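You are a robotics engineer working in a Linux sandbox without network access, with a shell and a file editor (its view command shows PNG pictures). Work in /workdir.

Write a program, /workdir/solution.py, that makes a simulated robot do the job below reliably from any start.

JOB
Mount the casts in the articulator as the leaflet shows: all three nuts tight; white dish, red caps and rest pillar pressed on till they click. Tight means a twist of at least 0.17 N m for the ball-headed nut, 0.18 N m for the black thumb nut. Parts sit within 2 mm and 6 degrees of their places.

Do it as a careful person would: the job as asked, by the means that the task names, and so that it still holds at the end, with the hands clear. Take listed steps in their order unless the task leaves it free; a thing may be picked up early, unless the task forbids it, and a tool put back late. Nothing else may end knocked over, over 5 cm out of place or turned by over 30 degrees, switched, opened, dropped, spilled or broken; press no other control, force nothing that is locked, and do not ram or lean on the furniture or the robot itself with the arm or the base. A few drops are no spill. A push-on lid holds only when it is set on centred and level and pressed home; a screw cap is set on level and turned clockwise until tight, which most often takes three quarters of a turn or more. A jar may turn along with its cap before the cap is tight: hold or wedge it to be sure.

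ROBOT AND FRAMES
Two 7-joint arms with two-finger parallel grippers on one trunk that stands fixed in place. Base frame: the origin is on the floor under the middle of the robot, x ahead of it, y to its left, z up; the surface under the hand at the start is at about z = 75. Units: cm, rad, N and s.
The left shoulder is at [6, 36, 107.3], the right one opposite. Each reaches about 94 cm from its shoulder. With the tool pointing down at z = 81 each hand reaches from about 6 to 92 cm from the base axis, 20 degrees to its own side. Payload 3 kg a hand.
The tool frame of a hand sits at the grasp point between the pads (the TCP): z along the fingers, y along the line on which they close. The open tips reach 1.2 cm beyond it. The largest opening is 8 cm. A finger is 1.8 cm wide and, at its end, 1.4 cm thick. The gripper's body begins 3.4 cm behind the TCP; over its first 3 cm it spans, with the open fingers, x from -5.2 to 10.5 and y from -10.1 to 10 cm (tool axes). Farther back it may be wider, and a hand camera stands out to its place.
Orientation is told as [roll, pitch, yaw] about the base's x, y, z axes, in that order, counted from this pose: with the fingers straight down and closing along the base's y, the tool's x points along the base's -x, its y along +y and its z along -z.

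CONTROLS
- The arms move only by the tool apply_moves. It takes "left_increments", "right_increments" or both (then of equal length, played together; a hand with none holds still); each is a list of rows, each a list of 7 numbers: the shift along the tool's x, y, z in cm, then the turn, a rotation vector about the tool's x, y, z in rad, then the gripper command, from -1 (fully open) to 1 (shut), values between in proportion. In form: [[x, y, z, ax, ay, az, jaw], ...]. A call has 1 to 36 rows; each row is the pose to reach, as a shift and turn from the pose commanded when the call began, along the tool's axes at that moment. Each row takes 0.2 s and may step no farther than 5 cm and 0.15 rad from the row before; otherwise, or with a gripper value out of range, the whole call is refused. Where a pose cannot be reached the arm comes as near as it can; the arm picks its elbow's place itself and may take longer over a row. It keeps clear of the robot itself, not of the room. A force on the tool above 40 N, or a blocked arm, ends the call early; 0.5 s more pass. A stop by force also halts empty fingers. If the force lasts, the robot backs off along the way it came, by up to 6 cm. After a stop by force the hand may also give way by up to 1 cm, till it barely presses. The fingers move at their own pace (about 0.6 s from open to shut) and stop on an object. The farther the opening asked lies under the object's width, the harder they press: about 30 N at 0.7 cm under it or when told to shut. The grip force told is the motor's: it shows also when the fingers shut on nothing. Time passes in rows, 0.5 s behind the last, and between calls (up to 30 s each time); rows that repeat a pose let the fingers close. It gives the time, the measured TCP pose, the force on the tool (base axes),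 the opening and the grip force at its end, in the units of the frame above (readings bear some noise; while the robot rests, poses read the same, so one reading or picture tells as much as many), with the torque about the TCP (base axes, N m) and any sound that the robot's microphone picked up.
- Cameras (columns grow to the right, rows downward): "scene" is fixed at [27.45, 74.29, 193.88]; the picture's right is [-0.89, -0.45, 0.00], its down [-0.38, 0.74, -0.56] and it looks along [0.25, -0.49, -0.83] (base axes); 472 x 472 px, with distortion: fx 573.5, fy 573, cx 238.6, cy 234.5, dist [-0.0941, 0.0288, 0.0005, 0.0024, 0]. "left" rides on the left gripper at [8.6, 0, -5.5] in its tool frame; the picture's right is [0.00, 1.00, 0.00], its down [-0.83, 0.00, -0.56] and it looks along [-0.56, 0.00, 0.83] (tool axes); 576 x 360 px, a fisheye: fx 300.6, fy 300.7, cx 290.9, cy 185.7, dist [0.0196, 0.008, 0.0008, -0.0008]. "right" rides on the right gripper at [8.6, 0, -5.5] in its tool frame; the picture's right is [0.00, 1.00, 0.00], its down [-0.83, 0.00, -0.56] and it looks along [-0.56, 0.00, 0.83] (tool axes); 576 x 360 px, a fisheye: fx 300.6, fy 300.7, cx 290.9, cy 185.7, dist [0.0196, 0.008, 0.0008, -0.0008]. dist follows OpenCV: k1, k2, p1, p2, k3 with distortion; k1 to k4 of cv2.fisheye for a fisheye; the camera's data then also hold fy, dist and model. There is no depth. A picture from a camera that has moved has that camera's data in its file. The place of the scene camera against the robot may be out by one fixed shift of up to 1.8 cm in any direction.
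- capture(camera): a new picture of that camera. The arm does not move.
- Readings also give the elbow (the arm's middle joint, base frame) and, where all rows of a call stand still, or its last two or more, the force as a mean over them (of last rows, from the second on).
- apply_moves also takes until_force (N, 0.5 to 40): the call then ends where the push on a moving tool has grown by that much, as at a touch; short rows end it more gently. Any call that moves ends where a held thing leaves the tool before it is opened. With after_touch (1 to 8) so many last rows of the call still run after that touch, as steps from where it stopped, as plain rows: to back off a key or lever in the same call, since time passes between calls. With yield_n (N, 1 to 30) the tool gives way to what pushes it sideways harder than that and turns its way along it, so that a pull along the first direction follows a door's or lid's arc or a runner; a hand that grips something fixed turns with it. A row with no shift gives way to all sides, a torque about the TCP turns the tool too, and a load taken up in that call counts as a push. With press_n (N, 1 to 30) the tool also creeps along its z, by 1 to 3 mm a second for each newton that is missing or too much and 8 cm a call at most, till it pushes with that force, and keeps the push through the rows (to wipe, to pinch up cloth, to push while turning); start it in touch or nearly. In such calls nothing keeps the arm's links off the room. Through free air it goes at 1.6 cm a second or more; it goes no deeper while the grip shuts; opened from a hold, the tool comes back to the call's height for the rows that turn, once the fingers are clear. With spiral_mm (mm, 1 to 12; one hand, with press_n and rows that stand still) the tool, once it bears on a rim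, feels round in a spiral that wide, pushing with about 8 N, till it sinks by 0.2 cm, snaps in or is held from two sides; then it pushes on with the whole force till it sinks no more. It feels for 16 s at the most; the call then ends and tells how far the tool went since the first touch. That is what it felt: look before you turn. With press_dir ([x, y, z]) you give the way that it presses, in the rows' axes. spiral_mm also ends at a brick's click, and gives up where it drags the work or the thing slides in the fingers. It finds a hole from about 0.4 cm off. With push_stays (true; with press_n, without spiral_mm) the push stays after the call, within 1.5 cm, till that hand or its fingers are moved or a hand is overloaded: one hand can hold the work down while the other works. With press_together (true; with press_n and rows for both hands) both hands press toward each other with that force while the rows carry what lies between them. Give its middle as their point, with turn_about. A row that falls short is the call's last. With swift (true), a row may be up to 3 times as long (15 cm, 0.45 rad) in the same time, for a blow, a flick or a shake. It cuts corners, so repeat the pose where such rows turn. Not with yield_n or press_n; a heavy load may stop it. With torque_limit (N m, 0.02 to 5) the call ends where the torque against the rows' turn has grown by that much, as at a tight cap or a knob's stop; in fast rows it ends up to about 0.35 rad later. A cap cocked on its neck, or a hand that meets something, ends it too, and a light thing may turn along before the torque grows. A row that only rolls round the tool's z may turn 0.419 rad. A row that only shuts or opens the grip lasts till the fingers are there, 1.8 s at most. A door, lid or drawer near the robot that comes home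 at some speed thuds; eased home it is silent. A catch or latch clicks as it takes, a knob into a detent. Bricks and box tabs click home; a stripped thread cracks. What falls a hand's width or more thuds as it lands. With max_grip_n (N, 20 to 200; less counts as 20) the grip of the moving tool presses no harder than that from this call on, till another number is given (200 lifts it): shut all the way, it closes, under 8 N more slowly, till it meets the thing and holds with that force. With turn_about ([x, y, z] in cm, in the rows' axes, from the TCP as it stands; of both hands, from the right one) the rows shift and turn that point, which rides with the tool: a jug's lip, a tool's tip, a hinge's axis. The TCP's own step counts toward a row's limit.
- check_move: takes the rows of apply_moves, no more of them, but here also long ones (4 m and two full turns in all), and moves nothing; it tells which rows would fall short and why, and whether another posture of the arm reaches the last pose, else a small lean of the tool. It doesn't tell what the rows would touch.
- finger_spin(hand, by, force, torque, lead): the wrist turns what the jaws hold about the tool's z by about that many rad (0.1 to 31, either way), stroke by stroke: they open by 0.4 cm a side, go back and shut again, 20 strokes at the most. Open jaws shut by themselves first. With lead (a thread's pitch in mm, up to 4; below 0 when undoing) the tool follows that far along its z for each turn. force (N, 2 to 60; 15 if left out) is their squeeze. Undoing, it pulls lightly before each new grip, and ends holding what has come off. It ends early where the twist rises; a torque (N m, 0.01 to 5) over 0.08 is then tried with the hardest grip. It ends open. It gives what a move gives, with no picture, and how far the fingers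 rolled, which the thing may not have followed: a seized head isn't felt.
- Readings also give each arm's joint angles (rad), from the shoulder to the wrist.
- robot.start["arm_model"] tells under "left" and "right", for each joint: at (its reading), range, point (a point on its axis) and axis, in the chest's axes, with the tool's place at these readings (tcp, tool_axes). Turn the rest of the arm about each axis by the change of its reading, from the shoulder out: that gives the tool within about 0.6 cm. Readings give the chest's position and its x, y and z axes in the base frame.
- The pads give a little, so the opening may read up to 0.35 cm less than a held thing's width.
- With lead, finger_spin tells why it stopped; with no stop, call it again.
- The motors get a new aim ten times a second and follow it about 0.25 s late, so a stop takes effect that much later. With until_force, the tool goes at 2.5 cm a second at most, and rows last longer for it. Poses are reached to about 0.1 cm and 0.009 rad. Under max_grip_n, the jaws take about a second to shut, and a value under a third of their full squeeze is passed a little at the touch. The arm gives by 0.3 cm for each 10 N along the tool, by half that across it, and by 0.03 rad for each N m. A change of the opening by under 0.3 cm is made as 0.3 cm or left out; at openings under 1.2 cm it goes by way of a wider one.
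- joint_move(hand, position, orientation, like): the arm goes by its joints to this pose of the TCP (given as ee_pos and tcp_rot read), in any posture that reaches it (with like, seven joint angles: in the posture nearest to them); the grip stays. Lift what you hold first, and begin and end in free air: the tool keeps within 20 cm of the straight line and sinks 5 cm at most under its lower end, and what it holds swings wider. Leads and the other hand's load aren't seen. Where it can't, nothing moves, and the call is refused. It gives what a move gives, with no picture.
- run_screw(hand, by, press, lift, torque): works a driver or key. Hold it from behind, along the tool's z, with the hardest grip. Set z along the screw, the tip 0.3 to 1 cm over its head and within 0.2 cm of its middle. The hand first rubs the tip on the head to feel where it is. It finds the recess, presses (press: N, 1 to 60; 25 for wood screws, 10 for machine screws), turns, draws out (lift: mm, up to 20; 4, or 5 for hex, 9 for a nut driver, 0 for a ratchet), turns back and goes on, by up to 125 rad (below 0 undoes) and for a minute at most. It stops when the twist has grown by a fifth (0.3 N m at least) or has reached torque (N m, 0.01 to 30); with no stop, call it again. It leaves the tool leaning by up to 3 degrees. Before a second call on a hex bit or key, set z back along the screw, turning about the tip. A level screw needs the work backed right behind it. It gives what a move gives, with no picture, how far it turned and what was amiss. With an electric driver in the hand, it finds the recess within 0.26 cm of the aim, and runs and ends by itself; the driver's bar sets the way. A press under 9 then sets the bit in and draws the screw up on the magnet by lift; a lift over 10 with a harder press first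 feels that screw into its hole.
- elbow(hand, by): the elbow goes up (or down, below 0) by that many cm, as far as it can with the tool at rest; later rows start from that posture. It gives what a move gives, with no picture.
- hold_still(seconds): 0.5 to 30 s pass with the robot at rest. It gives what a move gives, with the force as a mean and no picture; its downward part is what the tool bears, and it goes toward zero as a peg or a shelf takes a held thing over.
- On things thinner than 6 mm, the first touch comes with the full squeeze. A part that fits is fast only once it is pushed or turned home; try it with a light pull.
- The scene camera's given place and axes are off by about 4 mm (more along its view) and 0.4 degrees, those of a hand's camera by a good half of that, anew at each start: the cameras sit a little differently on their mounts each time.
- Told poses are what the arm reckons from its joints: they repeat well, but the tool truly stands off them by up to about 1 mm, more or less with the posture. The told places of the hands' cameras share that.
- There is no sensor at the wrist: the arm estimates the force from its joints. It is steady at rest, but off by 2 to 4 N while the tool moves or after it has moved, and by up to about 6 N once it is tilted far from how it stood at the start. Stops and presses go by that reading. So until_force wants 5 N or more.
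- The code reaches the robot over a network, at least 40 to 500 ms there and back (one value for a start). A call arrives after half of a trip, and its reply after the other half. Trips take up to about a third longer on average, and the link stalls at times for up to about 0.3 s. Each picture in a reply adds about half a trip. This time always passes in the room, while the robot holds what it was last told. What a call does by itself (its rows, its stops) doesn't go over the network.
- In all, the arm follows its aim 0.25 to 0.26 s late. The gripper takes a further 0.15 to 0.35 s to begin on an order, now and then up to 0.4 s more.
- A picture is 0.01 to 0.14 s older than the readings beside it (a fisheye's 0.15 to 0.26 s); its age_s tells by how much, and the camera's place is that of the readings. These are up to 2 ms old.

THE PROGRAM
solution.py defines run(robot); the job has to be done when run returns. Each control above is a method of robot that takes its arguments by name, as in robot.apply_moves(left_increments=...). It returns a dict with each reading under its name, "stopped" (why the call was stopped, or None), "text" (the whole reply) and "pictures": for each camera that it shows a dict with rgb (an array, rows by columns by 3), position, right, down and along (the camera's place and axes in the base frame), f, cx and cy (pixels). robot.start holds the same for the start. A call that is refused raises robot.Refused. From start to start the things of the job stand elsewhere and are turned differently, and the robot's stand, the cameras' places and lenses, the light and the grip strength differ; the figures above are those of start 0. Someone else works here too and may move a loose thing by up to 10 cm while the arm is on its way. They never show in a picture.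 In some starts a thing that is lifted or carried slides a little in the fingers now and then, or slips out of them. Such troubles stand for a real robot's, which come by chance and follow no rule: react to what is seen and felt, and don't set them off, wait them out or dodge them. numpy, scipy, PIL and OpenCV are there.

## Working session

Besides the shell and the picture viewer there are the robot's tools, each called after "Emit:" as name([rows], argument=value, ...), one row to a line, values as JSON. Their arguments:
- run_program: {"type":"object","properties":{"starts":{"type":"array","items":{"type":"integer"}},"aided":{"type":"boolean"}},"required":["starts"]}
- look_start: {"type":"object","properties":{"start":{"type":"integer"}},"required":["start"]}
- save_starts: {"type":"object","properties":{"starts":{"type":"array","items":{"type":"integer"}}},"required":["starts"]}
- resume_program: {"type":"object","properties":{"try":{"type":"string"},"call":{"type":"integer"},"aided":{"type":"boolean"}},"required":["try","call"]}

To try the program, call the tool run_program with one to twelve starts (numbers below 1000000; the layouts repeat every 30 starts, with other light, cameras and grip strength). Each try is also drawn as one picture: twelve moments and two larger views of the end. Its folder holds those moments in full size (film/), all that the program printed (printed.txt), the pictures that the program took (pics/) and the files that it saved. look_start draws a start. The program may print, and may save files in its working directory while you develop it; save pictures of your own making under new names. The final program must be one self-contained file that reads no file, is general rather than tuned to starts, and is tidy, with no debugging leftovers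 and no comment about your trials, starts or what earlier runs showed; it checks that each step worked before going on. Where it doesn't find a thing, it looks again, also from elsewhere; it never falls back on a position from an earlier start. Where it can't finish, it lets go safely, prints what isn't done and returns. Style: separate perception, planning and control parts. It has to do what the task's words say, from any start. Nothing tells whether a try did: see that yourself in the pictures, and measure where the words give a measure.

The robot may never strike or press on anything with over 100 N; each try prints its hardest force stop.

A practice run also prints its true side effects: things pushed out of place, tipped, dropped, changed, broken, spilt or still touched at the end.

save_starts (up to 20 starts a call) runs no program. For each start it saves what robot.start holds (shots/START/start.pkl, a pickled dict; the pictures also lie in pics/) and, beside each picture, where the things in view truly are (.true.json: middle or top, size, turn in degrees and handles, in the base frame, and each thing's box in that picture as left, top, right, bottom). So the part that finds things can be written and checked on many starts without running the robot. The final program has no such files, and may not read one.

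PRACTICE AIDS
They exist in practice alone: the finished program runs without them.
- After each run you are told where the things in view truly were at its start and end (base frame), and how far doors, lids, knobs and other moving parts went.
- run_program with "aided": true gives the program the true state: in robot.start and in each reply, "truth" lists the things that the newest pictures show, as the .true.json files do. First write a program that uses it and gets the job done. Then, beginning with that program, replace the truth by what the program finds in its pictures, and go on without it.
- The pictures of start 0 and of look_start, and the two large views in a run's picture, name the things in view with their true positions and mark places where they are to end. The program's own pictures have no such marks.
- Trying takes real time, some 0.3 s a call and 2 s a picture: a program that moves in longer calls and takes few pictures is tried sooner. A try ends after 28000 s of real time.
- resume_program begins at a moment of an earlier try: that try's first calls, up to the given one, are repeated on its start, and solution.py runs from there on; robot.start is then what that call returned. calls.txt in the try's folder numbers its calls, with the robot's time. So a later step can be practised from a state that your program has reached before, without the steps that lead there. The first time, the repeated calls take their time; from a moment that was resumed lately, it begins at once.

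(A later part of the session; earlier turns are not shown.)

```bash
cd /workdir; python3 dev/sm.py 021; cat dev/lg.sh; ls runs 2>/dev/null | tail -30
```

```text
021_start13 [145 456s scene[] stop 
  66 ARMPRESS 35 N left [94.30 39.55 78.23 y-179.0 t141.5] [38.4, 38.52, 104.0]
 
  67 ARMPRESS 44 N left [94.46 39.51 78.48 y-178.9 t141.0] [38.4, 38.5, 104.31]
 
  !!68 'fingers met something over blue plate')
 stop 
  !!79 'fingers met something over blue plate')
 stop 
  !!90 'fingers met something over blue plate')
 stop 
  !!101 'fingers met something over blue plate')
 stop 
  !!112 'fingers met something over blue plate')
 stop 
  !!123 'fingers met something over blue plate')
 stop 
  !!134 'fingers met something over blue plate')
 stop 
  !!145 'fingers met something over blue plate')

021_start6 [112 369s scene[] way:blue cast stop J stop |17@112 |finished@112
021_start7 [136 574s scene[] way:orange plate stop 
  !!80 'hands had no room to move wax bite')
 
  !!88 'hands had no room to move wax bite')
 
  !!96 'hands had no room to move wax bite')
 
  !!104 'hands had no room to move wax bite')
 
  !!112 'hands had no room to move wax bite')
 
  !!120 'hands had no room to move wax bite')
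 
  !!128 'hands had no room to move wax bite')
 
  !!136 'hands had no room to move wax bite')

021_start8 [85 304s scene[] stop 
  65 ARMPRESS 46 N right [94.24 -36.98 79.78 y162.1 t133.6] [38.6, -35.01, 106.29]
 
  !!66 'fingers met something over ball-headed nut')
 stop |17@85 |finished@85
#!/bin/bash
# lg.sh run from to [grep -E pattern to drop]
awk -v a=$2 -v b=$3 '{n=substr($1,2)+0; if(n>=a&&n<=b) print}' runs/$1/log.txt | grep -Ev "${4:-^$}" | sed -E "s/^\[([0-9]+) [0-9]+s\] +/\1 /; s/; the commanded pose is now the measured one//; s/'hardest press[^']*',? ?//; s/'stops so far[^']*',? ?//; s/, /,/g; s/\.0([],) ])/\1/g; s/stopped in row/row/; s/ \((left|right) hand\)//" | cut -c1-${W:-170}
012_start24
012_start26
013_start24
014_start22
015_start22
016_start22
017_start1
017_start22
017_start24
017_start35
018_start42
018_start45
018_start60
018_start65
019_start2
019_start4
019_start6
019_start7
020_start10
020_start11
020_start13
020_start14
020_start16
020_start17
020_start8
020_start9
021_start13
021_start6
021_start7
021_start8
```

```bash
cd /workdir; W=260 dev/lg.sh 021_start13 55 82; ls runs/021_start13
```

```text
56 frame 0.67 seen 1.00 [-0.03,-0.06,-0.08] [-0.1,-0,-0.1] [59.29 4.05 74.88 y-97.9 t0]
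56 frame 0.70 seen 1.00 [-0.02,0.02,0.05] [0,-0,0] [59.26 4.07 74.92 y-97.9 t0]
56 calibrated right [-0.17,-0.1,-0.36] [-0.01,0.08,0.09]
56 plan 0.2s left stop [77.20 52.21 75.34 y-45 t7.5]->[77.25 52.30 75.00 y-45 t0] open 7 at [0.04,-0.16,1.58] lean 37.51 30 yaw -173.75 -120.0
61 find blue plate 0.6s 0.56 [94.00 39.46 75.01 y-89.8 t0.1] mid [94,39.46,75.82] 0.33 [([94,39.4,75.8],-89,0)]
61 plan 0.1s left stop [53.25 25.30 75.80 y0 t0]->[53.25 25.30 75.80 y0 t0] open 7 at [-0,-0.16,1.75] lean 37.4 37.5 yaw -179.8 -90.0
63 recheck 0.56 [93.99,39.46,75.82] [93.99 39.46 75.01 y-88.8 t0.1]
65 hover [-0.02,0.07,-0.02] [-0,0.1,0.2] [2.2,0.5,-0.6]
66 ARMPRESS 35 N left [94.30 39.55 78.23 y-179 t141.5] [38.4,38.52,104]
67 ARMPRESS 44 N left [94.46 39.51 78.48 y-178.9 t141] [38.4,38.5,104.31]
67 lower True [0.63,0.06,1.72] [-0,-1.6,-0.1]  [3.4,2.2,-1.2]
68 !! SETBACK Setback('the fingers met something over the blue plate')
68 plan 0.2s left stop [53.25 25.30 75.80 y0 t0]->[53.25 25.30 75.80 y0 t0] open 7 at [-0,-0.16,1.75] lean 37.41 37.5 yaw -178.83 -90.0
72 find blue plate 0.7s 0.56 [94.03 39.40 75.00 y-89.2 t0.1] mid [94.03,39.4,75.81] 0.07 [([94,39.4,75.8],-89,0)]
72 plan 0.1s left stop [53.25 25.30 75.80 y0 t0]->[53.25 25.30 75.80 y0 t0] open 7 at [-0,-0.16,1.75] lean 37.45 37.5 yaw -179.25 -90.0
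74 recheck 0.56 [94.01,39.41,75.81] [94.01 39.41 75.00 y-90 t0.1]
76 hover [0.05,-0.03,-0.04] [-0.1,0,-0] [2.7,0.8,-1.5]
78 lower True [0.6,0.09,1.57] [0.1,-1.5,0.1]  [2.9,1,-0.1]
79 !! SETBACK Setback('the fingers met something over the blue plate')
79 plan 0.1s left stop [53.25 25.30 75.80 y0 t0]->[53.25 25.30 75.80 y0 t0] open 7 at [-0,-0.16,1.75] lean 37.43 37.5 yaw 179.98 -90.0
calls.pks
calls.txt
film
film.png
log.txt
pics
printed.txt
solution.py
```

```bash
cd /workdir; cat src/55_plan.py
```

```text
# =============================================================================
# Planning: grasps, and the moves that bring a part to its place
# =============================================================================

HOLDER = Shape().body(rectangle(1.1, 1.1), 0, 2.8)
RELEASE_SPARE = 0.9         # how far the fingers open to let go
PRESS_GIVE = 0.25           # how far a part may slide up between the pads while it is pressed home
FIRST_TURN = 3.5            # rad by which a nut is turned before it is let go for the first time
EASY = 7.0                  # a way that costs more is worth a stop on the table


def obstacles_of(scene, without=None):
    clouds = [(apply(part.pose, part.kind.shape.skin), 0.4 if part in scene.loose else 0.08) for part in scene.others(without)]
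    return Obstacles(scene.desk, clouds + [(apply(pose, HOLDER.skin), 0.1) for pose in scene.holders])


@dataclass
class Grasps:
    """Many grasps of one kind of part: the tool's poses in the part's axes, how they come about, how poor each hold is."""
    tools: np.ndarray
    widths: np.ndarray
    pitches: np.ndarray
    bearings: np.ndarray
    costs: np.ndarray


PAD_POINTS = ((0, 0.3), (0, 0.6), (0, 0.8), (0, 0.92), (0.3, 0.7), (-0.3, 0.7), (0.5, 0.92), (-0.5, 0.92))
PITCHES = np.arange(-24, 24) * 7.5 * DEG
YAWS = np.arange(24) * 15 * DEG


@lru_cache(None)
def grasps_of(grips):
    rows = []
    for rank, grip in enumerate(grips):
        for pitch, (x, z) in itertools.product(PITCHES, PAD_POINTS):
            tool = tool_pose([0, 0, 0], np.pi / 2, pitch) @ pose_at([-x, 0, -z])
            for bearing in grip.bearings or YAWS:
                axes, cost = about_z(bearing) @ about_y(grip.rise), 0.5 * rank + z + 4 * abs(x)
                rows.append((pose_at(grip.point, axes) @ tool, grip.width, pitch, bearing, cost))
    return Grasps(*map(np.array, zip(*rows)))


def fits_in_hand(kind, grasp, width):
    """Whether the hand touches the part with its pads alone."""
    fingers, rest, _, _ = hand_model(round(width + 0.5, 1))
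    local = apply(inverse(grasp), kind.shape.skin)
    return fingers.distance(local).min() > 0 and rest.distance(local).min() > 0.3


def effort(arm, tools):
    """How much each tool pose is to be avoided, for its slant and for the arm's sake."""
    roll, lean = np.arcsin(np.abs(tools[..., 2, 1]).clip(0, 1)), np.arccos((-tools[..., 2, 2]).clip(-1, 1))
    corners = np.array([[0, 0, 1.2], [10.6, 0, -4.9], [-5.2, 0, -4.3], [0, 10.1, -3.5], [0, -10.1, -3.5]])
    heights = tools[..., 2, :3] @ corners.T + tools[..., 2, 3, None]
    heights[..., 0] -= 0.9 * np.abs(tools[..., 2, 0])
    cost = (lean / (25 * DEG)) ** 2 + (roll / (8 * DEG)) ** 2 + arm.kinematics.strain(tools)
    return np.where((lean < 56 * DEG) & (heights.min(-1) > TABLE_Z), cost, np.inf)


def equivalents(kind, pose):
    """All the poses in which the part looks and fits the same."""
    yaws = np.arange(kind.symmetry) * 2 * np.pi / kind.symmetry if kind.symmetry else YAWS
    return np.array([pose @ pose_at([0, 0, 0], about_z(yaw)) for yaw in yaws])


@lru_cache(None)
def outcomes(kind, bearing):
    """For each tilt at which the part may be let go: the tilt at which it comes to rest, and the risk on the way."""
    ends, count = kind.settling(bearing), len(TILTS)
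    risks = np.full(count, np.inf)
    for k, end in enumerate(ends):
        fall = abs(wrap(TILTS[k] - TILTS[end]))
        doubt = int(max(3, 0.6 * fall / TILT_STEP))
        if end >= 0 and fall < 40 * DEG and ends[k - doubt] == ends[(k + doubt) % count] == end:
            risks[k] = (fall / (8 * DEG)) ** 2
    return wrap(TILTS[ends]), risks


def free_spots(scene, part):
    """Plain, level places with room for the part and a hand, and how much each is to be avoided."""
    desk, size = scene.desk, min(part.kind.shape.radius, 7.5)
    spots = np.stack(np.meshgrid(np.arange(desk.front, desk.front + 45, 1.5), np.arange(desk.right + 14, desk.left, 1.5)), -1)
    spots = spots[(desk.room(spots) > size + 4) & (np.abs(desk.inside_mats(spots)) > size + 1.2)]
    things = [apply(other.pose, other.kind.shape.skin[::3]) for other in scene.others(part)]
    things += [apply(pose, HOLDER.corners) for pose in scene.holders]
    gap = KDTree(np.vstack(things)[:, :2]).query(spots)[0] - size
    plain = KDTree(desk.rough).query(spots)[0] - size
    away = KDTree(apply(scene.site, LOWER.shape.skin)[:, :2]).query(spots)[0] - size
    costs = (0.6 * np.maximum(6 - gap, 0) + 3 * np.maximum(1.5 - plain, 0) + 0.6 * np.maximum(11 - away, 0)
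             + 0.03 * np.linalg.norm(spots - part.middle[:2], axis=1) + 0.03 * away
             + 3 * np.maximum(2.5 - gap, 0) + 3 * np.maximum(5 - away, 0))
    usable = (gap > 0.8) & (away > 2.8)
    return spots[usable], costs[usable]


@dataclass
class Move:
    """One arm takes a part by a grasp and brings it to a target."""
    arm: object
    grasp: np.ndarray           # the tool's pose in the part's axes
    width: float
    opening: float              # with which the fingers come down
    target: np.ndarray          # the part's pose when it is let go
    settled: np.ndarray = None  # its pose after that, if this is only a stop on the way


class Planner:
    """Chooses how to move one part: straight to its place if a grasp allows that, else to where one will."""

    def __init__(self, arms, scene, part, shunned=(), grips=None):
        self.arms, self.scene, self.part, self.kind, self.shunned = arms, scene, part, part.kind, shunned
        self.grasps = grasps_of(grips or part.kind.grips)
        self.obstacles = obstacles_of(scene, without=part)
        self.known = {}

    def pick_costs(self, arm):
        tools = self.part.pose @ self.grasps.tools
        costs = self.grasps.costs + effort(arm, tools) + 0.3 * arm.parked
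        for name, axes in self.shunned:
            costs += 4.0 * (name == arm.name) * (np.abs(np.einsum('nij,ij->nj', tools[:, :3, :3], axes)).min(1) > 0.95)
        return costs

    def feasible(self, arm, tool, opening):
        key = (arm.name, round(opening, 1), tool[:3].round(2).tobytes())
            self.known[key] = self.obstacles.admit_descent(tool, opening) and self.obstacles.admit_arm(arm.kinematics, tool)

    def pick_opening(self, arm, number):
        """The widest opening with which this grasp can be taken, or None."""
        key = (arm.name, number)
            grasp, width = self.grasps.tools[number], self.grasps.widths[number]
            openings, tool = [min(8.0, width + spare) for spare in (1.8, 1.2, 0.7)], self.part.pose @ grasp
            good = self.feasible(arm, tool, openings[-1]) and fits_in_hand(self.kind, grasp, width)
            self.known[key] = next(o for o in openings if self.feasible(arm, tool, o)) if good else None

    def move_for(self, arm, number, target, settled=None):
        grasp, width, opening = self.grasps.tools[number], self.grasps.widths[number], self.pick_opening(arm, number)
        if opening and self.feasible(arm, target @ grasp, min(8.0, width + RELEASE_SPARE)):
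            return Move(arm, grasp, width, opening, target, settled)
        return None

    def cheapest_first(self, costs, limit=np.inf):
        """Goes through the arms' tables of costs together, and yields an arm and a place in its table."""
        table = np.array(costs)
        for flat in np.argsort(table, axis=None)[:(table < limit).sum()]:
            k, *index = np.unravel_index(flat, table.shape)
            yield self.arms[k], *index

    def can_pick(self):
        options = self.cheapest_first([self.pick_costs(arm) for arm in self.arms], EASY)
        return any(self.pick_opening(arm, number) for arm, number in options)

    def direct(self, place, screwed=False, limit=np.inf):
        """The easiest move straight to the place. A part that is screwed is held along its axis."""
        goals, costs = equivalents(self.kind, place), []
        numbers = np.flatnonzero(self.grasps.tools[:, 2, 2] < (-0.999 if screwed else -0.55))
        tools = goals[:, None] @ self.grasps.tools[numbers]
        for arm in self.arms:
            if screwed:
                low, high = arm.kinematics.limits[6]
                twist = arm.kinematics.estimate(tools)[1] - arm.side * FIRST_TURN / 2
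                turned = 4 * np.maximum(np.abs(twist - (low + high) / 2) - 0.6, 0)
            else:
                turned = 0.8 * (1 + tools[..., :3, 0] @ self.scene.frame.pose[:3, 1])
            costs.append(self.pick_costs(arm)[numbers] + 2 * effort(arm, tools) + turned)
        moves = (self.move_for(arm, numbers[k], goals[goal]) for arm, goal, k in self.cheapest_first(costs, limit))
        return next(filter(None, moves), None)

    def elsewhere(self, pose):
        """A planner for the part as it would lie at this pose."""
        rest = replace(self.scene, loose=[other for other in self.scene.loose if other is not self.part])
        return Planner(self.arms, rest, Part(self.kind, steadied(self.kind, pose)))

    def stopovers(self, tilt_limit=np.inf, limit=np.inf):
        """Moves to free spots on which the part comes to rest tilted by less than the limit; easy and upright ones first."""
        grasps, kind = self.grasps, self.kind
        pitches = PITCHES[np.abs(PITCHES) < 56 * DEG]
        tilts = np.round((pitches[:, None] - grasps.pitches) / TILT_STEP).astype(int) % len(TILTS)
        rests, risks = np.zeros(tilts.shape), np.zeros(tilts.shape)
        for bearing in np.unique(grasps.bearings):
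            same = grasps.bearings == bearing
            rests[:, same], risks[:, same] = (table[tilts[:, same]] for table in outcomes(kind, bearing))
        tipped = np.abs(rests)
        shared = (pitches[:, None] / (25 * DEG)) ** 2 + risks + np.where(tipped < 0.1, 0, 4 + 7 * tipped)
        shared[tipped >= tilt_limit] = np.inf
        spots, tried = free_spots(self.scene, self.part), set()
        for arm, row, number in self.cheapest_first([self.pick_costs(arm) + shared for arm in self.arms], limit):
            sort = (arm.name, row, tilts[row, number], grasps.costs[number])
            if sort not in tried and self.pick_opening(arm, number):
                tried.add(sort)
                released, settled = (kind.laid(tilt, grasps.bearings[number])
                                     for tilt in (TILTS[tilts[row, number]], rests[row, number]))
                yield from filter(None, (self.move_for(arm, number, spot @ released, spot @ settled)
                                         for spot in self.landings(arm, number, released, settled, *spots)))

    def leads_on(self, move, place):
        """Whether the part is upright after this stop, or an easy move turns it further or takes it to the place."""
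        after, tilt = self.elsewhere(move.settled), tilt_of(move.settled)
        if self.kind.stands:
            return tilt < 0.1 or any(after.stopovers(tilt - 0.3, 2.5 + 7 * tilt))
        return place is None or after.direct(place)

    def stopover(self, place=None):
        """The easiest move to a free spot from which the work on the part can go on; or None."""
        promising = (move for move in itertools.islice(self.stopovers(), 36) if self.leads_on(move, place))
        return next(itertools.chain(promising, self.stopovers(tilt_of(self.part.pose) - 0.3), self.stopovers(), self.tows()), None)

    def tows(self):
        """Moves to free spots by a makeshift grip, which leave the part lying as it does."""
        planner = Planner(self.arms, self.scene, self.part, self.shunned, self.kind.makeshift)
        lowest = apply(self.part.pose, self.kind.shape.corners)[:, 2].min()
        lying, spots = shifted(self.part.pose, -np.append(self.part.middle[:2], lowest)), free_spots(self.scene, self.part)
        for arm, number in planner.cheapest_first([planner.pick_costs(arm) for arm in self.arms]):
            if planner.pick_opening(arm, number):
                yield from filter(None, (planner.move_for(arm, number, spot @ lying, spot @ lying)
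                                         for spot in planner.landings(arm, number, lying, lying, *spots)))

    def landings(self, arm, number, released, settled, spots, spot_costs):
        """The best spots and turns for setting the part down with this grasp."""
        grasp, yaws = self.grasps.tools[number], YAWS[::2]
        costs = spot_costs + 2 * effort(arm, np.array([tool_pose([x, y, MAT_Z + 2]) for x, y in spots]))
        best = np.argsort(costs)[:60:4]
        poses = np.array([pose_at([*spot, self.scene.desk.level(spot)], about_z(yaw)) for spot in spots[best] for yaw in yaws])
        tools = poses @ released @ grasp
        twisting = arm.kinematics.estimate(tools)[1] - arm.kinematics.estimate(self.part.pose @ grasp)[1]
        costs = np.repeat(costs[best], len(yaws)) + effort(arm, tools) + 0.2 * np.abs(twisting)
        if self.kind.symmetry == 1:
            costs += 1 - (poses @ settled)[:, :3, 1] @ self.scene.site[:3, 1]
        if abs(settled[2, 2]) < 0.9:
            x, y, _ = apply(settled, self.kind.grips[0].point)
            righting = poses @ tool_pose([x, y, 2.0], np.arctan2(settled[1, 2], settled[0, 2]), 45 * DEG)
            opening = min(8.0, self.grasps.widths[number] + 1.2)
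            costs += effort(arm, righting) + [6.0 * (not self.obstacles.admit(tool, opening, 0.2)) for tool in righting]
        return poses[np.argsort(costs)[:min(12, np.isfinite(costs).sum())]]

    def toward(self, place, screwed, stops):
        """The next move toward the place, after so many stops on the way; or None."""
        if self.part.in_holder or (stops and not self.kind.stands):
            limit = np.inf
        else:
            limit = EASY * (1 + 0.3 * stops if self.kind.stands else 2.2)
        return self.direct(place, screwed, limit) or self.stopover(place) or self.direct(place, screwed)


@dataclass
class Shove:
    """One arm's shut fingertips come down behind a part and push it along the desk."""
    arm: object
    start: np.ndarray
    end: np.ndarray


def shove_for(arms, scene, part):
    """The easiest push that takes a part which the hands can't get round to where they can; or None."""
    shape, desk = part.kind.shape, scene.desk
    others, everything = obstacles_of(scene, without=part), obstacles_of(scene)
    centre, options = apply(part.pose, shape.centroid), []
    for bearing in YAWS:
        way = about_z(bearing)[:, 0]
        free = list(itertools.takewhile(lambda s: others.admit_part(shape, shifted(part.pose, s * way + 0.3 * UP), 0.0)
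                                        and desk.room(centre + s * way) > shape.radius, range(1, 11)))
        for length, arm, yaw, pitch in itertools.product(free[3::3], arms, bearing + YAWS[::6], np.radians([0, 20, -20, 40, -40])):
            tool = tool_pose([*centre[:2], desk.level(centre) + FINGERTIP + 0.3 + 0.6 * abs(pitch)], yaw, pitch)
            cost = effort(arm, np.array([shifted(tool, -3 * way), shifted(tool, length * way)])).sum() + 0.15 * length
            options += [(cost, arm, tool, bearing, length)] * int(np.isfinite(cost))

    @lru_cache(None)
    def helps(bearing, length):
        return Planner(arms, scene, part).elsewhere(shifted(part.pose, length * about_z(bearing)[:, 0])).can_pick()
    for _, arm, tool, bearing, length in sorted(options, key=lambda option: option[0]):
        way = about_z(bearing)[:, 0]
        behind = (shifted(tool, -s * way) for s in np.arange(1.2, shape.radius + 2.6, 0.25))
        start = next((pose for pose in behind if everything.admit(pose, 0.0)), None)
        if start is not None and everything.admit_descent(start, 0.0):
            path = [shifted(start, s * way) for s in range(length + 2)]
            if (all(others.admit(pose, 0.0) for pose in path) and others.admit_arm(arm.kinematics, start)
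                    and helps(bearing, length)):
                return Shove(arm, start, shifted(start, (length + 0.6) * way))
    return None


def part_that_blocks(arms, scene, part, plan):
    """A loose part without which the plan for this part would succeed, or None."""
    def distance(other):
        return np.linalg.norm(other.middle - [part.middle, scene.frame.middle], axis=1).min() - other.kind.shape.radius
    for other in sorted(scene.loose, key=distance)[:7]:
        without = replace(scene, loose=[each for each in scene.loose if each is not other])
        if other is not part and not other.in_holder and plan(Planner(arms, without, part)):
            return other
    return None


def crowding(parts, pose):
    """Those of the parts that lie too near to a lower frame at this pose."""
    outline = Solids([body * [1, 1, 100] - 50 * UP for body in LOWER.shape.bodies[:2]])
    return [part for part in parts if outline.distance(apply(inverse(pose) @ part.pose, part.kind.shape.corners)).min() < 2.6]


def choose_site(arms, scene):
    """Where the lower frame should stand for both arms to work on it: where it is, if that will do."""
    desk, now = scene.desk, scene.frame.pose
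    xs, ys = np.arange(desk.front + 10, max(now[0, 3], 50), 1.0), np.arange(-16, 17, 1.0)
    yaws = {yaw_of(now), -np.pi / 2} if abs(wrap(yaw_of(now) + np.pi / 2)) < 0.6 else {-np.pi / 2}
    sites = [now] + [pose_at([x, y, TABLE_Z], about_z(yaw)) for x, y, yaw in itertools.product(xs, ys, yaws)]
    probes = [pose_at(place, about_z(np.pi / 2) @ DOWN) for place in ((-HINGE_X, HINGE_Y, 12), (HINGE_X, HINGE_Y, 12), (0, NOSE_Y, 4))]
    costs = sum(arm.kinematics.strain(np.array(sites) @ probe) for arm in arms for probe in probes)
    costs = costs + [0.1 * gap_between(site, now)[0] + 2.0 * (site is not now) for site in sites]
    best = (np.inf, now)
    for k in np.argsort(costs)[:np.isfinite(costs).sum()]:
        if costs[k] >= best[0]:
            break
        outline = apply(sites[k], LOWER.shape.corners[:24])
        if sites[k] is now or (desk.inside_mats(outline).max() < -1.2 and desk.room(outline).min() > 2.5):
            best = min(best, (costs[k] + 1.5 * len(crowding(scene.loose, sites[k])), sites[k]), key=lambda option: option[0])
    return best[1]


def part_in_the_way(arms, scene):
    """A loose part that lies on the frame's site, or so near that the growing articulator would shut it in; or None."""
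    crowded = crowding(scene.loose, scene.site)
    if scene.site is not scene.frame.pose:
        crowded += crowding(scene.loose, scene.frame.pose)
    for part in scene.loose:
        if part not in crowded and np.linalg.norm(part.middle - scene.site[:3, 3]) < 20:
            last = max(k for k, step in enumerate(LEAFLET) if step.kind is part.kind)
            built = [Part(step.kind, pose_at(step.place)) for step in LEAFLET[:last]]
            if not Planner(arms, Scene(scene.desk, Part(LOWER, scene.site), [part], built), part).can_pick():
                crowded.append(part)
    return min((part for part in crowded if not part.in_holder), key=lambda part: -part.kind.shape.radius, default=None)


def sight_lines(arm, point, distance):
    """Tool poses from which the hand's camera sees the point from this distance, and the slant of each sight."""
    poses, slants = [], []
    for yaw, pitch, slant in itertools.product(YAWS, np.array([-30, -15, 0, 15, 30, 45]) * DEG, (-0.2, 0.0, 0.15)):
        tool = tool_pose([0, 0, 0], yaw, pitch)
        poses.append(shifted(tool, point - apply(tool @ arm.mount, distance * np.array([0, np.sin(slant), np.cos(slant)]))))
        slants.append(slant)
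    return np.array(poses), np.array(slants)


def viewpoints(arm, scene, part, last, farther=0.0):
    """Two tool poses that show the part from different sides; the second one is turned much like `last`."""
    shape = part.kind.shape
    point = apply(part.pose, [0, 0, shape.corners[:, 2].max() - 2.5]) if part.in_holder else part.middle
    poses, slants = sight_lines(arm, point, 12.5 + farther + (2.0 if part.in_holder else shape.radius))
    sights = unit((poses @ arm.mount)[:, :3, 3] - point)
    base = 0.6 * effort(arm, poses) + 3 * np.abs(slants) + 30 * (sights[:, 2] - 0.83) ** 2
    twists = arm.kinematics.estimate(poses)[1]
    obstacles, chosen = obstacles_of(scene), []
    screens = [other for other in scene.others(part) if np.linalg.norm(other.middle - point) < 22]
    probes = apply(part.pose, shape.filling[:20])
    for _ in range(2):
        costs = base + 1.5 * np.abs(twists - arm.kinematics.estimate(poses[chosen[-1]] if chosen else last)[1])
        for k in chosen:
            costs = costs + 15 * np.maximum(0.62 - np.linalg.norm(sights - sights[k], axis=1), 0)
        best = (np.inf, None)
        for k in np.argsort(costs)[:np.isfinite(costs).sum()]:
            if costs[k] >= best[0]:
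                break
            if obstacles.admit(poses[k], 8.0, 0.8) and obstacles.admit_arm(arm.kinematics, poses[k]):
                eye = (poses[k] @ arm.mount)[:3, 3]
                hidden = sum(other.kind.shape.solids.hide(apply(inverse(other.pose), probes), apply(inverse(other.pose), eye)).mean()
                             for other in screens)
                best = min(best, (costs[k] + 10 * hidden, k))
        if best[1] is not None:
            chosen.append(best[1])
    return [poses[k] for k in chosen[::-1]]
```

```bash
cd /workdir; cat src/50_kinematics.py src/60_arm.py
```

```text
# =============================================================================
# Planning: what an arm reaches, and where its hand has room
# =============================================================================

class Kinematics:
    """An arm's joints, and the elbow-up posture in which it reaches a pose."""

    FLANGE, WRIST_OFFSET = 21.0, 8.8    # from the TCP back to the wrist's level, and from there aside to the wrist
    UPPER_ARM, FOREARM = 32.7, 39.3
    FOREARM_KINK = 0.21                 # between the line from elbow to wrist and the axis of the forearm's roll
    STRETCH = (22.5, 70.3)              # handy distances from shoulder to wrist
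    FULL_STRETCH = 71.3

    def __init__(self, start, name):
        model = start['arm_model'][name]
        chest = pose_at(start['chest position'], np.array(start['chest axes']).T)
        self.side = 1 if name == 'left' else -1
        self.home = np.array(model['at'])
        self.limits = np.array(model['range'])
        self.pivots = apply(chest, model['point'])
        self.axes = unit(np.array(model['axis']) @ chest[:3, :3].T)
        self.tool = chest @ pose_at(model['tcp'], Rotation.from_matrix(np.array(model['tool_axes']).T).as_matrix())
        self.shoulder = self.pivots[0]

    def forward(self, joints):
        """The tool's pose, and a point and the direction of each joint's axis."""
        spins = turn(self.axes * (joints - self.home)[:, None])
        axes, shift = np.eye(3), np.zeros(3)
        pivots, directions = np.empty((7, 3)), np.empty((7, 3))
        for k in range(7):
            pivots[k], directions[k] = axes @ self.pivots[k] + shift, axes @ self.axes[k]
            axes = axes @ spins[k]
            shift = pivots[k] - axes @ self.pivots[k]
        return pose_at(shift, axes) @ self.tool, pivots, directions

    def estimate(self, tools):
        """For many poses at once: about how far the arm stretches, how its last joint turns and how its wrist bends."""
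        along = tools[..., :3, 2]
        behind = tools[..., :3, 3] - self.FLANGE * along - self.shoulder
        outward = unit(behind * [1, 1, 0])
        forearm = outward - 0.4 * UP
        aside = unit(forearm - (forearm * along).sum(-1, keepdims=True) * along)
        twist = self.side * np.arctan2(-(aside * tools[..., :3, 1]).sum(-1), -(aside * tools[..., :3, 0]).sum(-1))
        middle, wrist = self.limits[6].mean(), behind - self.WRIST_OFFSET * aside
        stretch = np.linalg.norm(wrist, axis=-1)
        cosine = (self.FOREARM ** 2 + stretch ** 2 - self.UPPER_ARM ** 2) / (2 * self.FOREARM * stretch)
        dip = np.arccos(cosine.clip(-1, 1)) - np.arcsin(wrist[..., 2] / stretch) + self.FOREARM_KINK
        return stretch, middle + wrap(twist - middle), np.arctan2(-along[..., 2], (along * outward).sum(-1)) - dip

    def strain(self, tools):
        """How awkward each pose is for the arm; infinite where it is out of reach. A straight wrist may flip over."""
        stretch, twist, bend = self.estimate(tools)
        spare = np.minimum(twist - self.limits[6, 0], self.limits[6, 1] - twist)
        strain = ((np.maximum(stretch - 65, 0) / 3) ** 2 + 8 * np.maximum(stretch - self.STRETCH[1], 0)
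                  + (np.maximum(28 - stretch, 0) / 4) ** 2 + (np.maximum(0.25 - bend, 0) / 0.18) ** 2 + np.maximum(0.8 - spare, 0))
        reached = ((stretch > self.STRETCH[0] - 3) & (stretch < self.FULL_STRETCH) & (spare > 0.15)
                   & (self.side * tools[..., 1, 3] > -21))
        return np.where(reached, strain, np.inf)

    def eased(self, pose, least_bend):
        """The pose, tipped where the wrist would be too straight, and shifted where the arm would be overstretched or cramped."""
        outward = unit((apply(pose, [0, 0, -self.FLANGE]) - self.shoulder) * [1, 1, 0])
        tip = max(least_bend - self.estimate(pose)[2], 0) * np.cross(UP, outward)
        pose = turned_about(pose, turn(0.7 * tip), pose[:3, 3])
        stretch = self.estimate(pose)[0]
        return shifted(pose, (np.clip(stretch, *self.STRETCH) - stretch) * outward)

    def _error(self, joints, pose):
        """How far the tool is from the pose, and how each joint moves it."""
        tool, pivots, directions = self.forward(joints)
        error = np.concatenate([(pose[:3, 3] - tool[:3, 3]) / 40, turn_of(pose[:3, :3] @ tool[:3, :3].T)])
        return error, np.hstack([np.cross(directions, tool[:3, 3] - pivots) / 40, directions]).T

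    def drift(self, joints, poses):
        """The joint angles through which the arm goes when it follows the poses: it moves its joints as little as it can."""
        path, last = [joints], self.forward(joints)[0]
        for pose in poses:
            distance, angle = gap_between(last, pose)
            count = int(max(distance / 3, angle / 0.15)) + 1
            for k in range(count):
                error, jacobian = self._error(path[-1], blend(last, pose, (k + 1) / count))
                path.append(path[-1] + jacobian.T @ np.linalg.solve(jacobian @ jacobian.T + 1e-4 * np.eye(6), error))
            last = pose

    def swing(self, joints, way, count):
        """Postures, a small step apart, in which the elbow swings round one way while the tool stays where it is."""
        pose, path, direction = self.forward(joints)[0], [joints], None
        for _ in range(count):
            error, jacobian = self._error(path[-1], pose)
            free = np.linalg.svd(jacobian)[2][-1]
            direction = free * np.sign(way * free[2] if direction is None else free @ direction)
            path.append(path[-1] + 0.15 * direction + np.linalg.pinv(jacobian) @ error)
        return path[1:]

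    def posture(self, pose):
        """Joint angles for the pose, well inside their ranges and with the elbow up, or None."""
        behind = apply(pose, [0, 0, -self.FLANGE]) - self.shoulder
        joints = np.array([-self.side * np.arctan2(behind[1], behind[0]), 0.4, 0.0, 2.0, 0.0, 0.7, self.estimate(pose)[1]])
        stiffness = np.diag([1e-4, 1e-4, 2e-2, 1e-4, 2e-3, 1e-4, 1e-4])
        for _ in range(40):
            error, jacobian = self._error(joints, pose)
            if np.linalg.norm(error) < 3e-3:
                return joints
            step = np.linalg.solve(jacobian.T @ jacobian + stiffness, jacobian.T @ error)
            joints += step * min(1.0, 0.6 / np.abs(step).max())
            joints = np.clip(joints, np.maximum(self.limits[:, 0] + 0.1, [-9, -9, -0.5, 0.7, -1.6, -9, -9]),
                             np.minimum(self.limits[:, 1] - [0.1, 0.1, 0.1, 0.03, 0.1, 0.1, 0.1], [9, 9, 0.5, 9, 1.6, 9, 9]))
        return None


@lru_cache(64)
def hand_model(opening):
    """The fingers and the rest of the hand as solids, and points on both with the room that each needs."""
    def box(x, y, z):
        return np.array(list(itertools.product(x, y, z)))
    fingers = finger_bodies(opening)
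    rest = [box((-2.3, 2.3), (-10.1, 10.1), (-3.5, -10)), box((-5.2, -2), (-1.8, 1.8), (-4.3, -8.2)),
            np.vstack([box((7.8, 10.6), (-2, 2), (-4.9, -8.5)), box((2, 3), (-2, 2), (-8, -11))]),
            np.vstack([at_height(circle(radius, sides=8), z) for radius, z in ((4.8, -10), (7.0, -15), (7.0, -28))])]
    points = np.vstack([body + share * (np.roll(body, 1, 0) - body) for body in fingers + rest for share in (0, 0.5)])
    return Solids(fingers), Solids(rest), points, np.where(points[:, 2] > -3.4, 0.125, 0.45)


class Obstacles:
    """The desk, and points on everything that stands on it, each with the room to be left round it."""

    def __init__(self, desk, clouds):
        self.desk = desk
        self.points = np.vstack([np.zeros((0, 3))] + [points for points, _ in clouds])
        self.slack = np.concatenate([[]] + [np.full(len(points), slack) for points, slack in clouds])

    def admit(self, tool, opening, margin=0.0, load=None):
        """Whether the hand, and the shape that it holds at a pose in the tool's axes, touch nothing."""
        fingers, rest, points, room = hand_model(round(float(opening), 1))
        if (self.desk.furniture.distance(apply(tool, points)) - room).min() < margin:
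            return False
        local = apply(inverse(tool), self.points)
        near = (np.abs(local[:, :2]).max(1) < 12.5 + margin) & (local[:, 2] < 2 + margin)
        low = near & (np.abs(local[:, 0]) < 2 + margin)
        high = near & (local[:, 2] < margin - 2)
        if low.any() and (fingers.distance(local[low]) - self.slack[low]).min() < margin:
            return False
        if high.any() and (rest.distance(local[high]) - self.slack[high]).min() < margin + 0.3:
            return False
        return load is None or self.admit_part(load[0], tool @ load[1], margin)

    def admit_part(self, shape, pose, margin):
        if self.desk.furniture.distance(apply(pose, shape.corners)).min() < margin:
            return False
        local = apply(inverse(pose), self.points)
        near = np.linalg.norm(local - shape.middle, axis=1) < shape.radius + margin + 1
        return not near.any() or (shape.solids.distance(local[near]) - self.slack[near]).min() > margin

    def admit_descent(self, tool, opening):
        """Whether the hand can come down to the pose, and leave it upward."""
        return all(self.admit(raised(tool, lift), opening) for lift in (0, 1.3, 2.6, 4, 6))

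    def admit_arm(self, kinematics, tool):
        """Whether the arm reaches the pose with its elbow and wrist clear of the wall."""
        joints = kinematics.posture(tool)
        return joints is not None and kinematics.forward(joints)[1][3:6, 1].min() > self.desk.right + 10

    def off_wall(self, tool):
        """The pose, moved away from the wall where the hand would come too near to it."""
        lowest = apply(tool, hand_model(8.0)[2])[:, 1].min()
        return shifted(tool, [0, max(0.0, self.desk.right + 2.5 - lowest), 0])

    def trouble(self, kinematics, path):
        """How near a path of joint angles comes to the wall, the trunk and the joints' ends, and how askew it ends."""
        pivots = np.array([kinematics.forward(joints)[1] for joints in path])
        elbow, wrist = pivots[:, 3], pivots[:, 5]
        wall = np.maximum(self.desk.right + np.maximum(15.5 - elbow[:, 1], 10 - wrist[:, 1]), 0)
        trunk = np.maximum(26 - np.hypot(elbow[:, 0], elbow[:, 1]), 0)
        spare = np.minimum(path - kinematics.limits[:, 0], kinematics.limits[:, 1] - path)[:, [0, 1, 2, 4, 5, 6]].min(1)
        reach = unit(wrist[-1] - kinematics.shoulder)
        upper_arm = elbow[-1] - kinematics.shoulder
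        askew = np.arctan2(upper_arm @ unit(np.cross(UP, reach)), upper_arm @ unit(UP - reach[2] * reach))
        return (2 * wall.max() + 0.5 * trunk.max() + 10 * max(0.2 - spare.min(), 0) + (askew / 0.4) ** 2
                + max(abs(path[-1, 2]) - 0.8, 0))


def better_posture(kinematics, joints, poses, obstacles):
    """Postures through which the elbow should swing before the arm follows the poses; none if all is well."""
    best = (obstacles.trouble(kinematics, kinematics.drift(joints, poses)[1:]) - 1.2, [])
    for way in (-1, 1) if best[0] > 0 else ():
        swing = kinematics.swing(joints, way, 24)
        for k in range(1, len(swing), 2):
            path = np.vstack([swing[1:k + 1], kinematics.drift(swing[k], poses)])
            trouble = obstacles.trouble(kinematics, path) + 0.02 * k
            if trouble < best[0]:
                best = (trouble, swing[k::-4][::-1])
            elif trouble > best[0] + 6:
                break
    return best[1]


def raised(tool, lift):
    """The tool moved upward within the plane of its pads."""
    return shifted(tool, lift * unit(UP - tool[2, 1] * tool[:3, 1]))


def sweep_to(kinematics, start, twist, goal):
    """Poses on the straight way from the start, with the last joint at `twist`, to the goal, turning as that joint can."""
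    spin = yaw_of(goal[:3, :3] @ start[:3, :3].T)
    wanted = kinematics.side * (kinematics.estimate(goal)[1] - twist)
    spin += 2 * np.pi * np.round((wanted - spin) / (2 * np.pi))
    unspun = pose_at(goal[:3, 3], about_z(-spin) @ goal[:3, :3])
    distance, lean = gap_between(start, unspun)
    shares = np.linspace(0, 1, int(max(distance / 2.5, (abs(spin) + lean) / 0.13)) + 2)
    return [pose_at(pose[:3, 3], about_z(share * spin) @ pose[:3, :3])
            for share, pose in zip(shares, (blend(start, unspun, share) for share in shares))]


def route(kinematics, start, twist, goal, obstacles, opening, load=None):
    """That way, led round the wall and over the obstacles; a load is carried lower than an empty hand."""
    poses = sweep_to(kinematics, start, twist, goal)
    least_bend = min(0.2, *kinematics.estimate(np.array([start, goal]))[2])
    poses[1:-1] = [obstacles.off_wall(kinematics.eased(pose, least_bend)) for pose in poses[1:-1]]

    def lift_at(pose):
        inland = min(np.linalg.norm((pose - end)[:2, 3]) for end in (start, goal))
        depths = {0.0, min(inland // 1.5 * 0.75, 1.5 if load else 3.0)}
        return next((lift for lift in range(36)
                     if all(obstacles.admit(shifted(pose, UP * (lift - depth)), opening, 0.7, load) for depth in depths)), 0)
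    lifts = [lift_at(pose) for pose in poses]
    heights = ndimage.maximum_filter1d([pose[2, 3] + lift if lift else 0.0 for pose, lift in zip(poses, lifts)], 3)
    heights = np.minimum(np.maximum.accumulate(heights), np.maximum.accumulate(heights[::-1])[::-1])
    return [shifted(pose, UP * max(0, z - pose[2, 3])) for pose, z in zip(poses, heights)] + [goal]


# =============================================================================
# Control: one arm
# =============================================================================

class Setback(Exception):
    """A step did not go as planned; it may be tried again after a new look."""


class Failure(Exception):
    """The job can't be finished."""


class Arm:
    """One arm with its gripper and camera. Poses are those of the tool in the base frame."""

    def __init__(self, robot, name):
        self.robot, self.name = robot, name
        self.kinematics = Kinematics(robot.start, name)
        self.side = self.kinematics.side
        self.camera = Camera()
        self.jaw, self.parked, self.clicked = -1.0, False, False
        self.reply = robot.start
        self.aim = self.pose        # the pose last commanded, from which rows are counted
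        self.mount = inverse(self.pose) @ Picture(robot.start['pictures'][name], self.pose, self.opening, self.camera).told

    def _reading(self, key):
        return self.reply[f'{self.name}_{key}']

    @property
    def pose(self):
        return pose_at(self._reading('ee_pos'), Rotation.from_euler('xyz', self._reading('tcp_rot')).as_matrix() @ DOWN)

    @property
    def yaw(self):
        return yaw_of(self.pose[:3, :3] @ DOWN.T)

    @property
    def opening(self):
        return self._reading('gripper_width')

    @property
    def grip_force(self):
        return self._reading('finger_force')

    @property
    def joints(self):
        return np.array(self._reading('joint angles'))

    def call(self, control, **arguments):
        self.reply = getattr(self.robot, control)(**arguments)
        self.aim, self.parked = self.pose, False
        self.clicked |= any(sound in str(self.reply.get('heard')) for sound in ('snap', 'click'))
        return self.reply

    def rows(self, poses, **options):
        """Runs through the poses, one a row. Returns why it stopped early, if it did."""
        rows = [[*map(float, local[:3, 3]), *map(float, turn_of(local)), float(self.jaw)]
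                for local in (inverse(self.aim) @ pose for pose in poses)]
        stopped = self.call('apply_moves', **{f'{self.name}_increments': rows}, **options)['stopped']
        distance, angle = gap_between(self.pose, poses[-1])
        if not stopped and 'press_n' not in options and distance < 0.25 and angle < 0.03:
            self.aim = blend(poses[-1], self.pose, 0.35)
        return stopped

    def follow(self, goals, step=4.0, spin=0.14, rest=0, **options):
        """Goes in straight lines through the goals. Returns why it stopped early, if it did."""
        shortfalls = 0
        while True:
            poses, last = [], self.aim
            for goal in goals:
                distance, angle = gap_between(last, goal)
                count = int(np.ceil(max(distance / step, angle / spin) - 1e-3))
                poses += [blend(last, goal, (k + 1) / count) for k in range(count)]
                last = goal
            poses += [last] * max(rest, 1 - len(poses))
            batch, goals = poses[:36], poses[36:]
            stopped = self.rows(batch, **options)
            if stopped:
                return stopped
            distance, angle = gap_between(self.pose, batch[-1])
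            if distance > 0.5 or angle > 0.04:
                shortfalls, goals = shortfalls + 1, goals or [last]
            if not goals or shortfalls == 3:
                return 'it fell short' if goals else None

    def go(self, goals, **options):
        stopped = self.follow(goals, **options)
        if stopped:
            raise Setback(f'the {self.name} arm stopped on its way ({stopped})')

    def travel(self, goal, obstacles, load=None):
        """Goes to the goal over whatever stands between, first swinging the elbow to where it will keep clear."""
        opening = self.opening if load else max(self.opening, 4 * (1 - self.jaw))
        if not load and abs(self.joints[4]) > 2.1:
            self.unflip()

        def way():
            return route(self.kinematics, self.pose, self.joints[6], goal, obstacles, opening, load)
        poses = way()
        if better_posture(self.kinematics, self.joints, poses, obstacles):
            lift = next((h for h in range(8) if obstacles.admit(shifted(self.pose, UP * h), opening, 2.0, load)), 8)
            self.go([shifted(self.pose, UP * lift)], rest=1)
            self.swing_elbow(better_posture(self.kinematics, self.joints, way(), obstacles))
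            poses = way()
        self.go(poses, rest=1)

    def unflip(self):
        """Takes a wrist that has flipped over back to its usual posture, high over the desk."""
        position, pitch = [55.0, 20.0 * self.side, 106.0], 0.25
        self.follow([pose_at(place, self.pose[:3, :3]) for place in ([*self.pose[:2, 3], position[2]], position)], rest=1)
        usual = self.kinematics.posture(tool_pose(position, 0, pitch))
        self.call('joint_move', hand=self.name, position=position, orientation=[0.0, pitch, 0.0], like=usual.tolist())

    def swing_elbow(self, postures):
        """Goes through the postures, as far as the robot allows, with the tool where it is."""
        here = {'position': self._reading('ee_pos'), 'orientation': self._reading('tcp_rot')}
        with suppress(self.robot.Refused):
            for posture in postures:
                self.call('joint_move', hand=self.name, like=posture.tolist(), **here)

    def rise(self, lift):
        self.follow([raised(self.pose, lift)], step=2.0, rest=1)

    def park(self, obstacles=None):
        """Goes to the arm's own side, out of the other's way."""
        if not self.parked:
            rest = tool_pose([47, 48 if self.side > 0 else -36, 104], 0, 0.25)
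            self.aim_jaws(8.0)
            self.travel(rest, obstacles) if obstacles else self.go([rest], rest=1)
            self.parked = True

    def settle(self, goal):
        """Goes to the goal through free air, and takes out what an earlier push has left of an error."""
        self.go(sweep_to(self.kinematics, self.pose, self.joints[6], goal)[1:], rest=1)
        for _ in range(2):
            if gap_between(self.pose, goal)[0] > 0.08:
                self.aim = self.pose
                self.go([goal], rest=1)

    def hover(self, goal):
        """Comes down on the goal from a little higher, taking out what the arm lags on the way."""
        for lift in (0.25, 0.0):
            self.aim = self.pose
            self.go([shifted(goal, UP * lift)], step=1.5, rest=1)
        self.aim = self.pose

    def lower(self, goal, step=0.2, force=8):
        """Goes gently toward the goal. Returns whether it touched something on the way."""
        stopped = self.follow([goal], step=step, until_force=force)
        return stopped is not None

    def press(self, force, poses=None, **options):
        """Pushes straight down with this force, standing still or going through the poses."""
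        down = -self.aim[2, :3]
        return self.rows(poses or [self.aim] * 7, press_n=force, press_dir=down.tolist(), **options)

    def spin(self, angle, torque, pitch):
        """Turns what lies between the fingers clockwise, stroke by stroke. Returns why it stopped early, if it did."""
        stopped = self.call('finger_spin', hand=self.name, by=angle, force=20, torque=torque, lead=10 * pitch)['stopped']
        self.aim_jaws(self.opening)
        return stopped

    def aim_jaws(self, opening):
        """Sets the opening that the fingers take up with the next rows."""
        self.jaw = float(np.clip(1 - opening / 4, -1, 1))

    def set_jaws(self, opening, **options):
        self.aim_jaws(opening)
        return self.rows([self.aim] * 3, **options)

    def picture(self):
        reply = self.robot.capture(camera=self.name)
        return Picture(reply['pictures'][self.name], self.pose, self.opening, self.camera)
```

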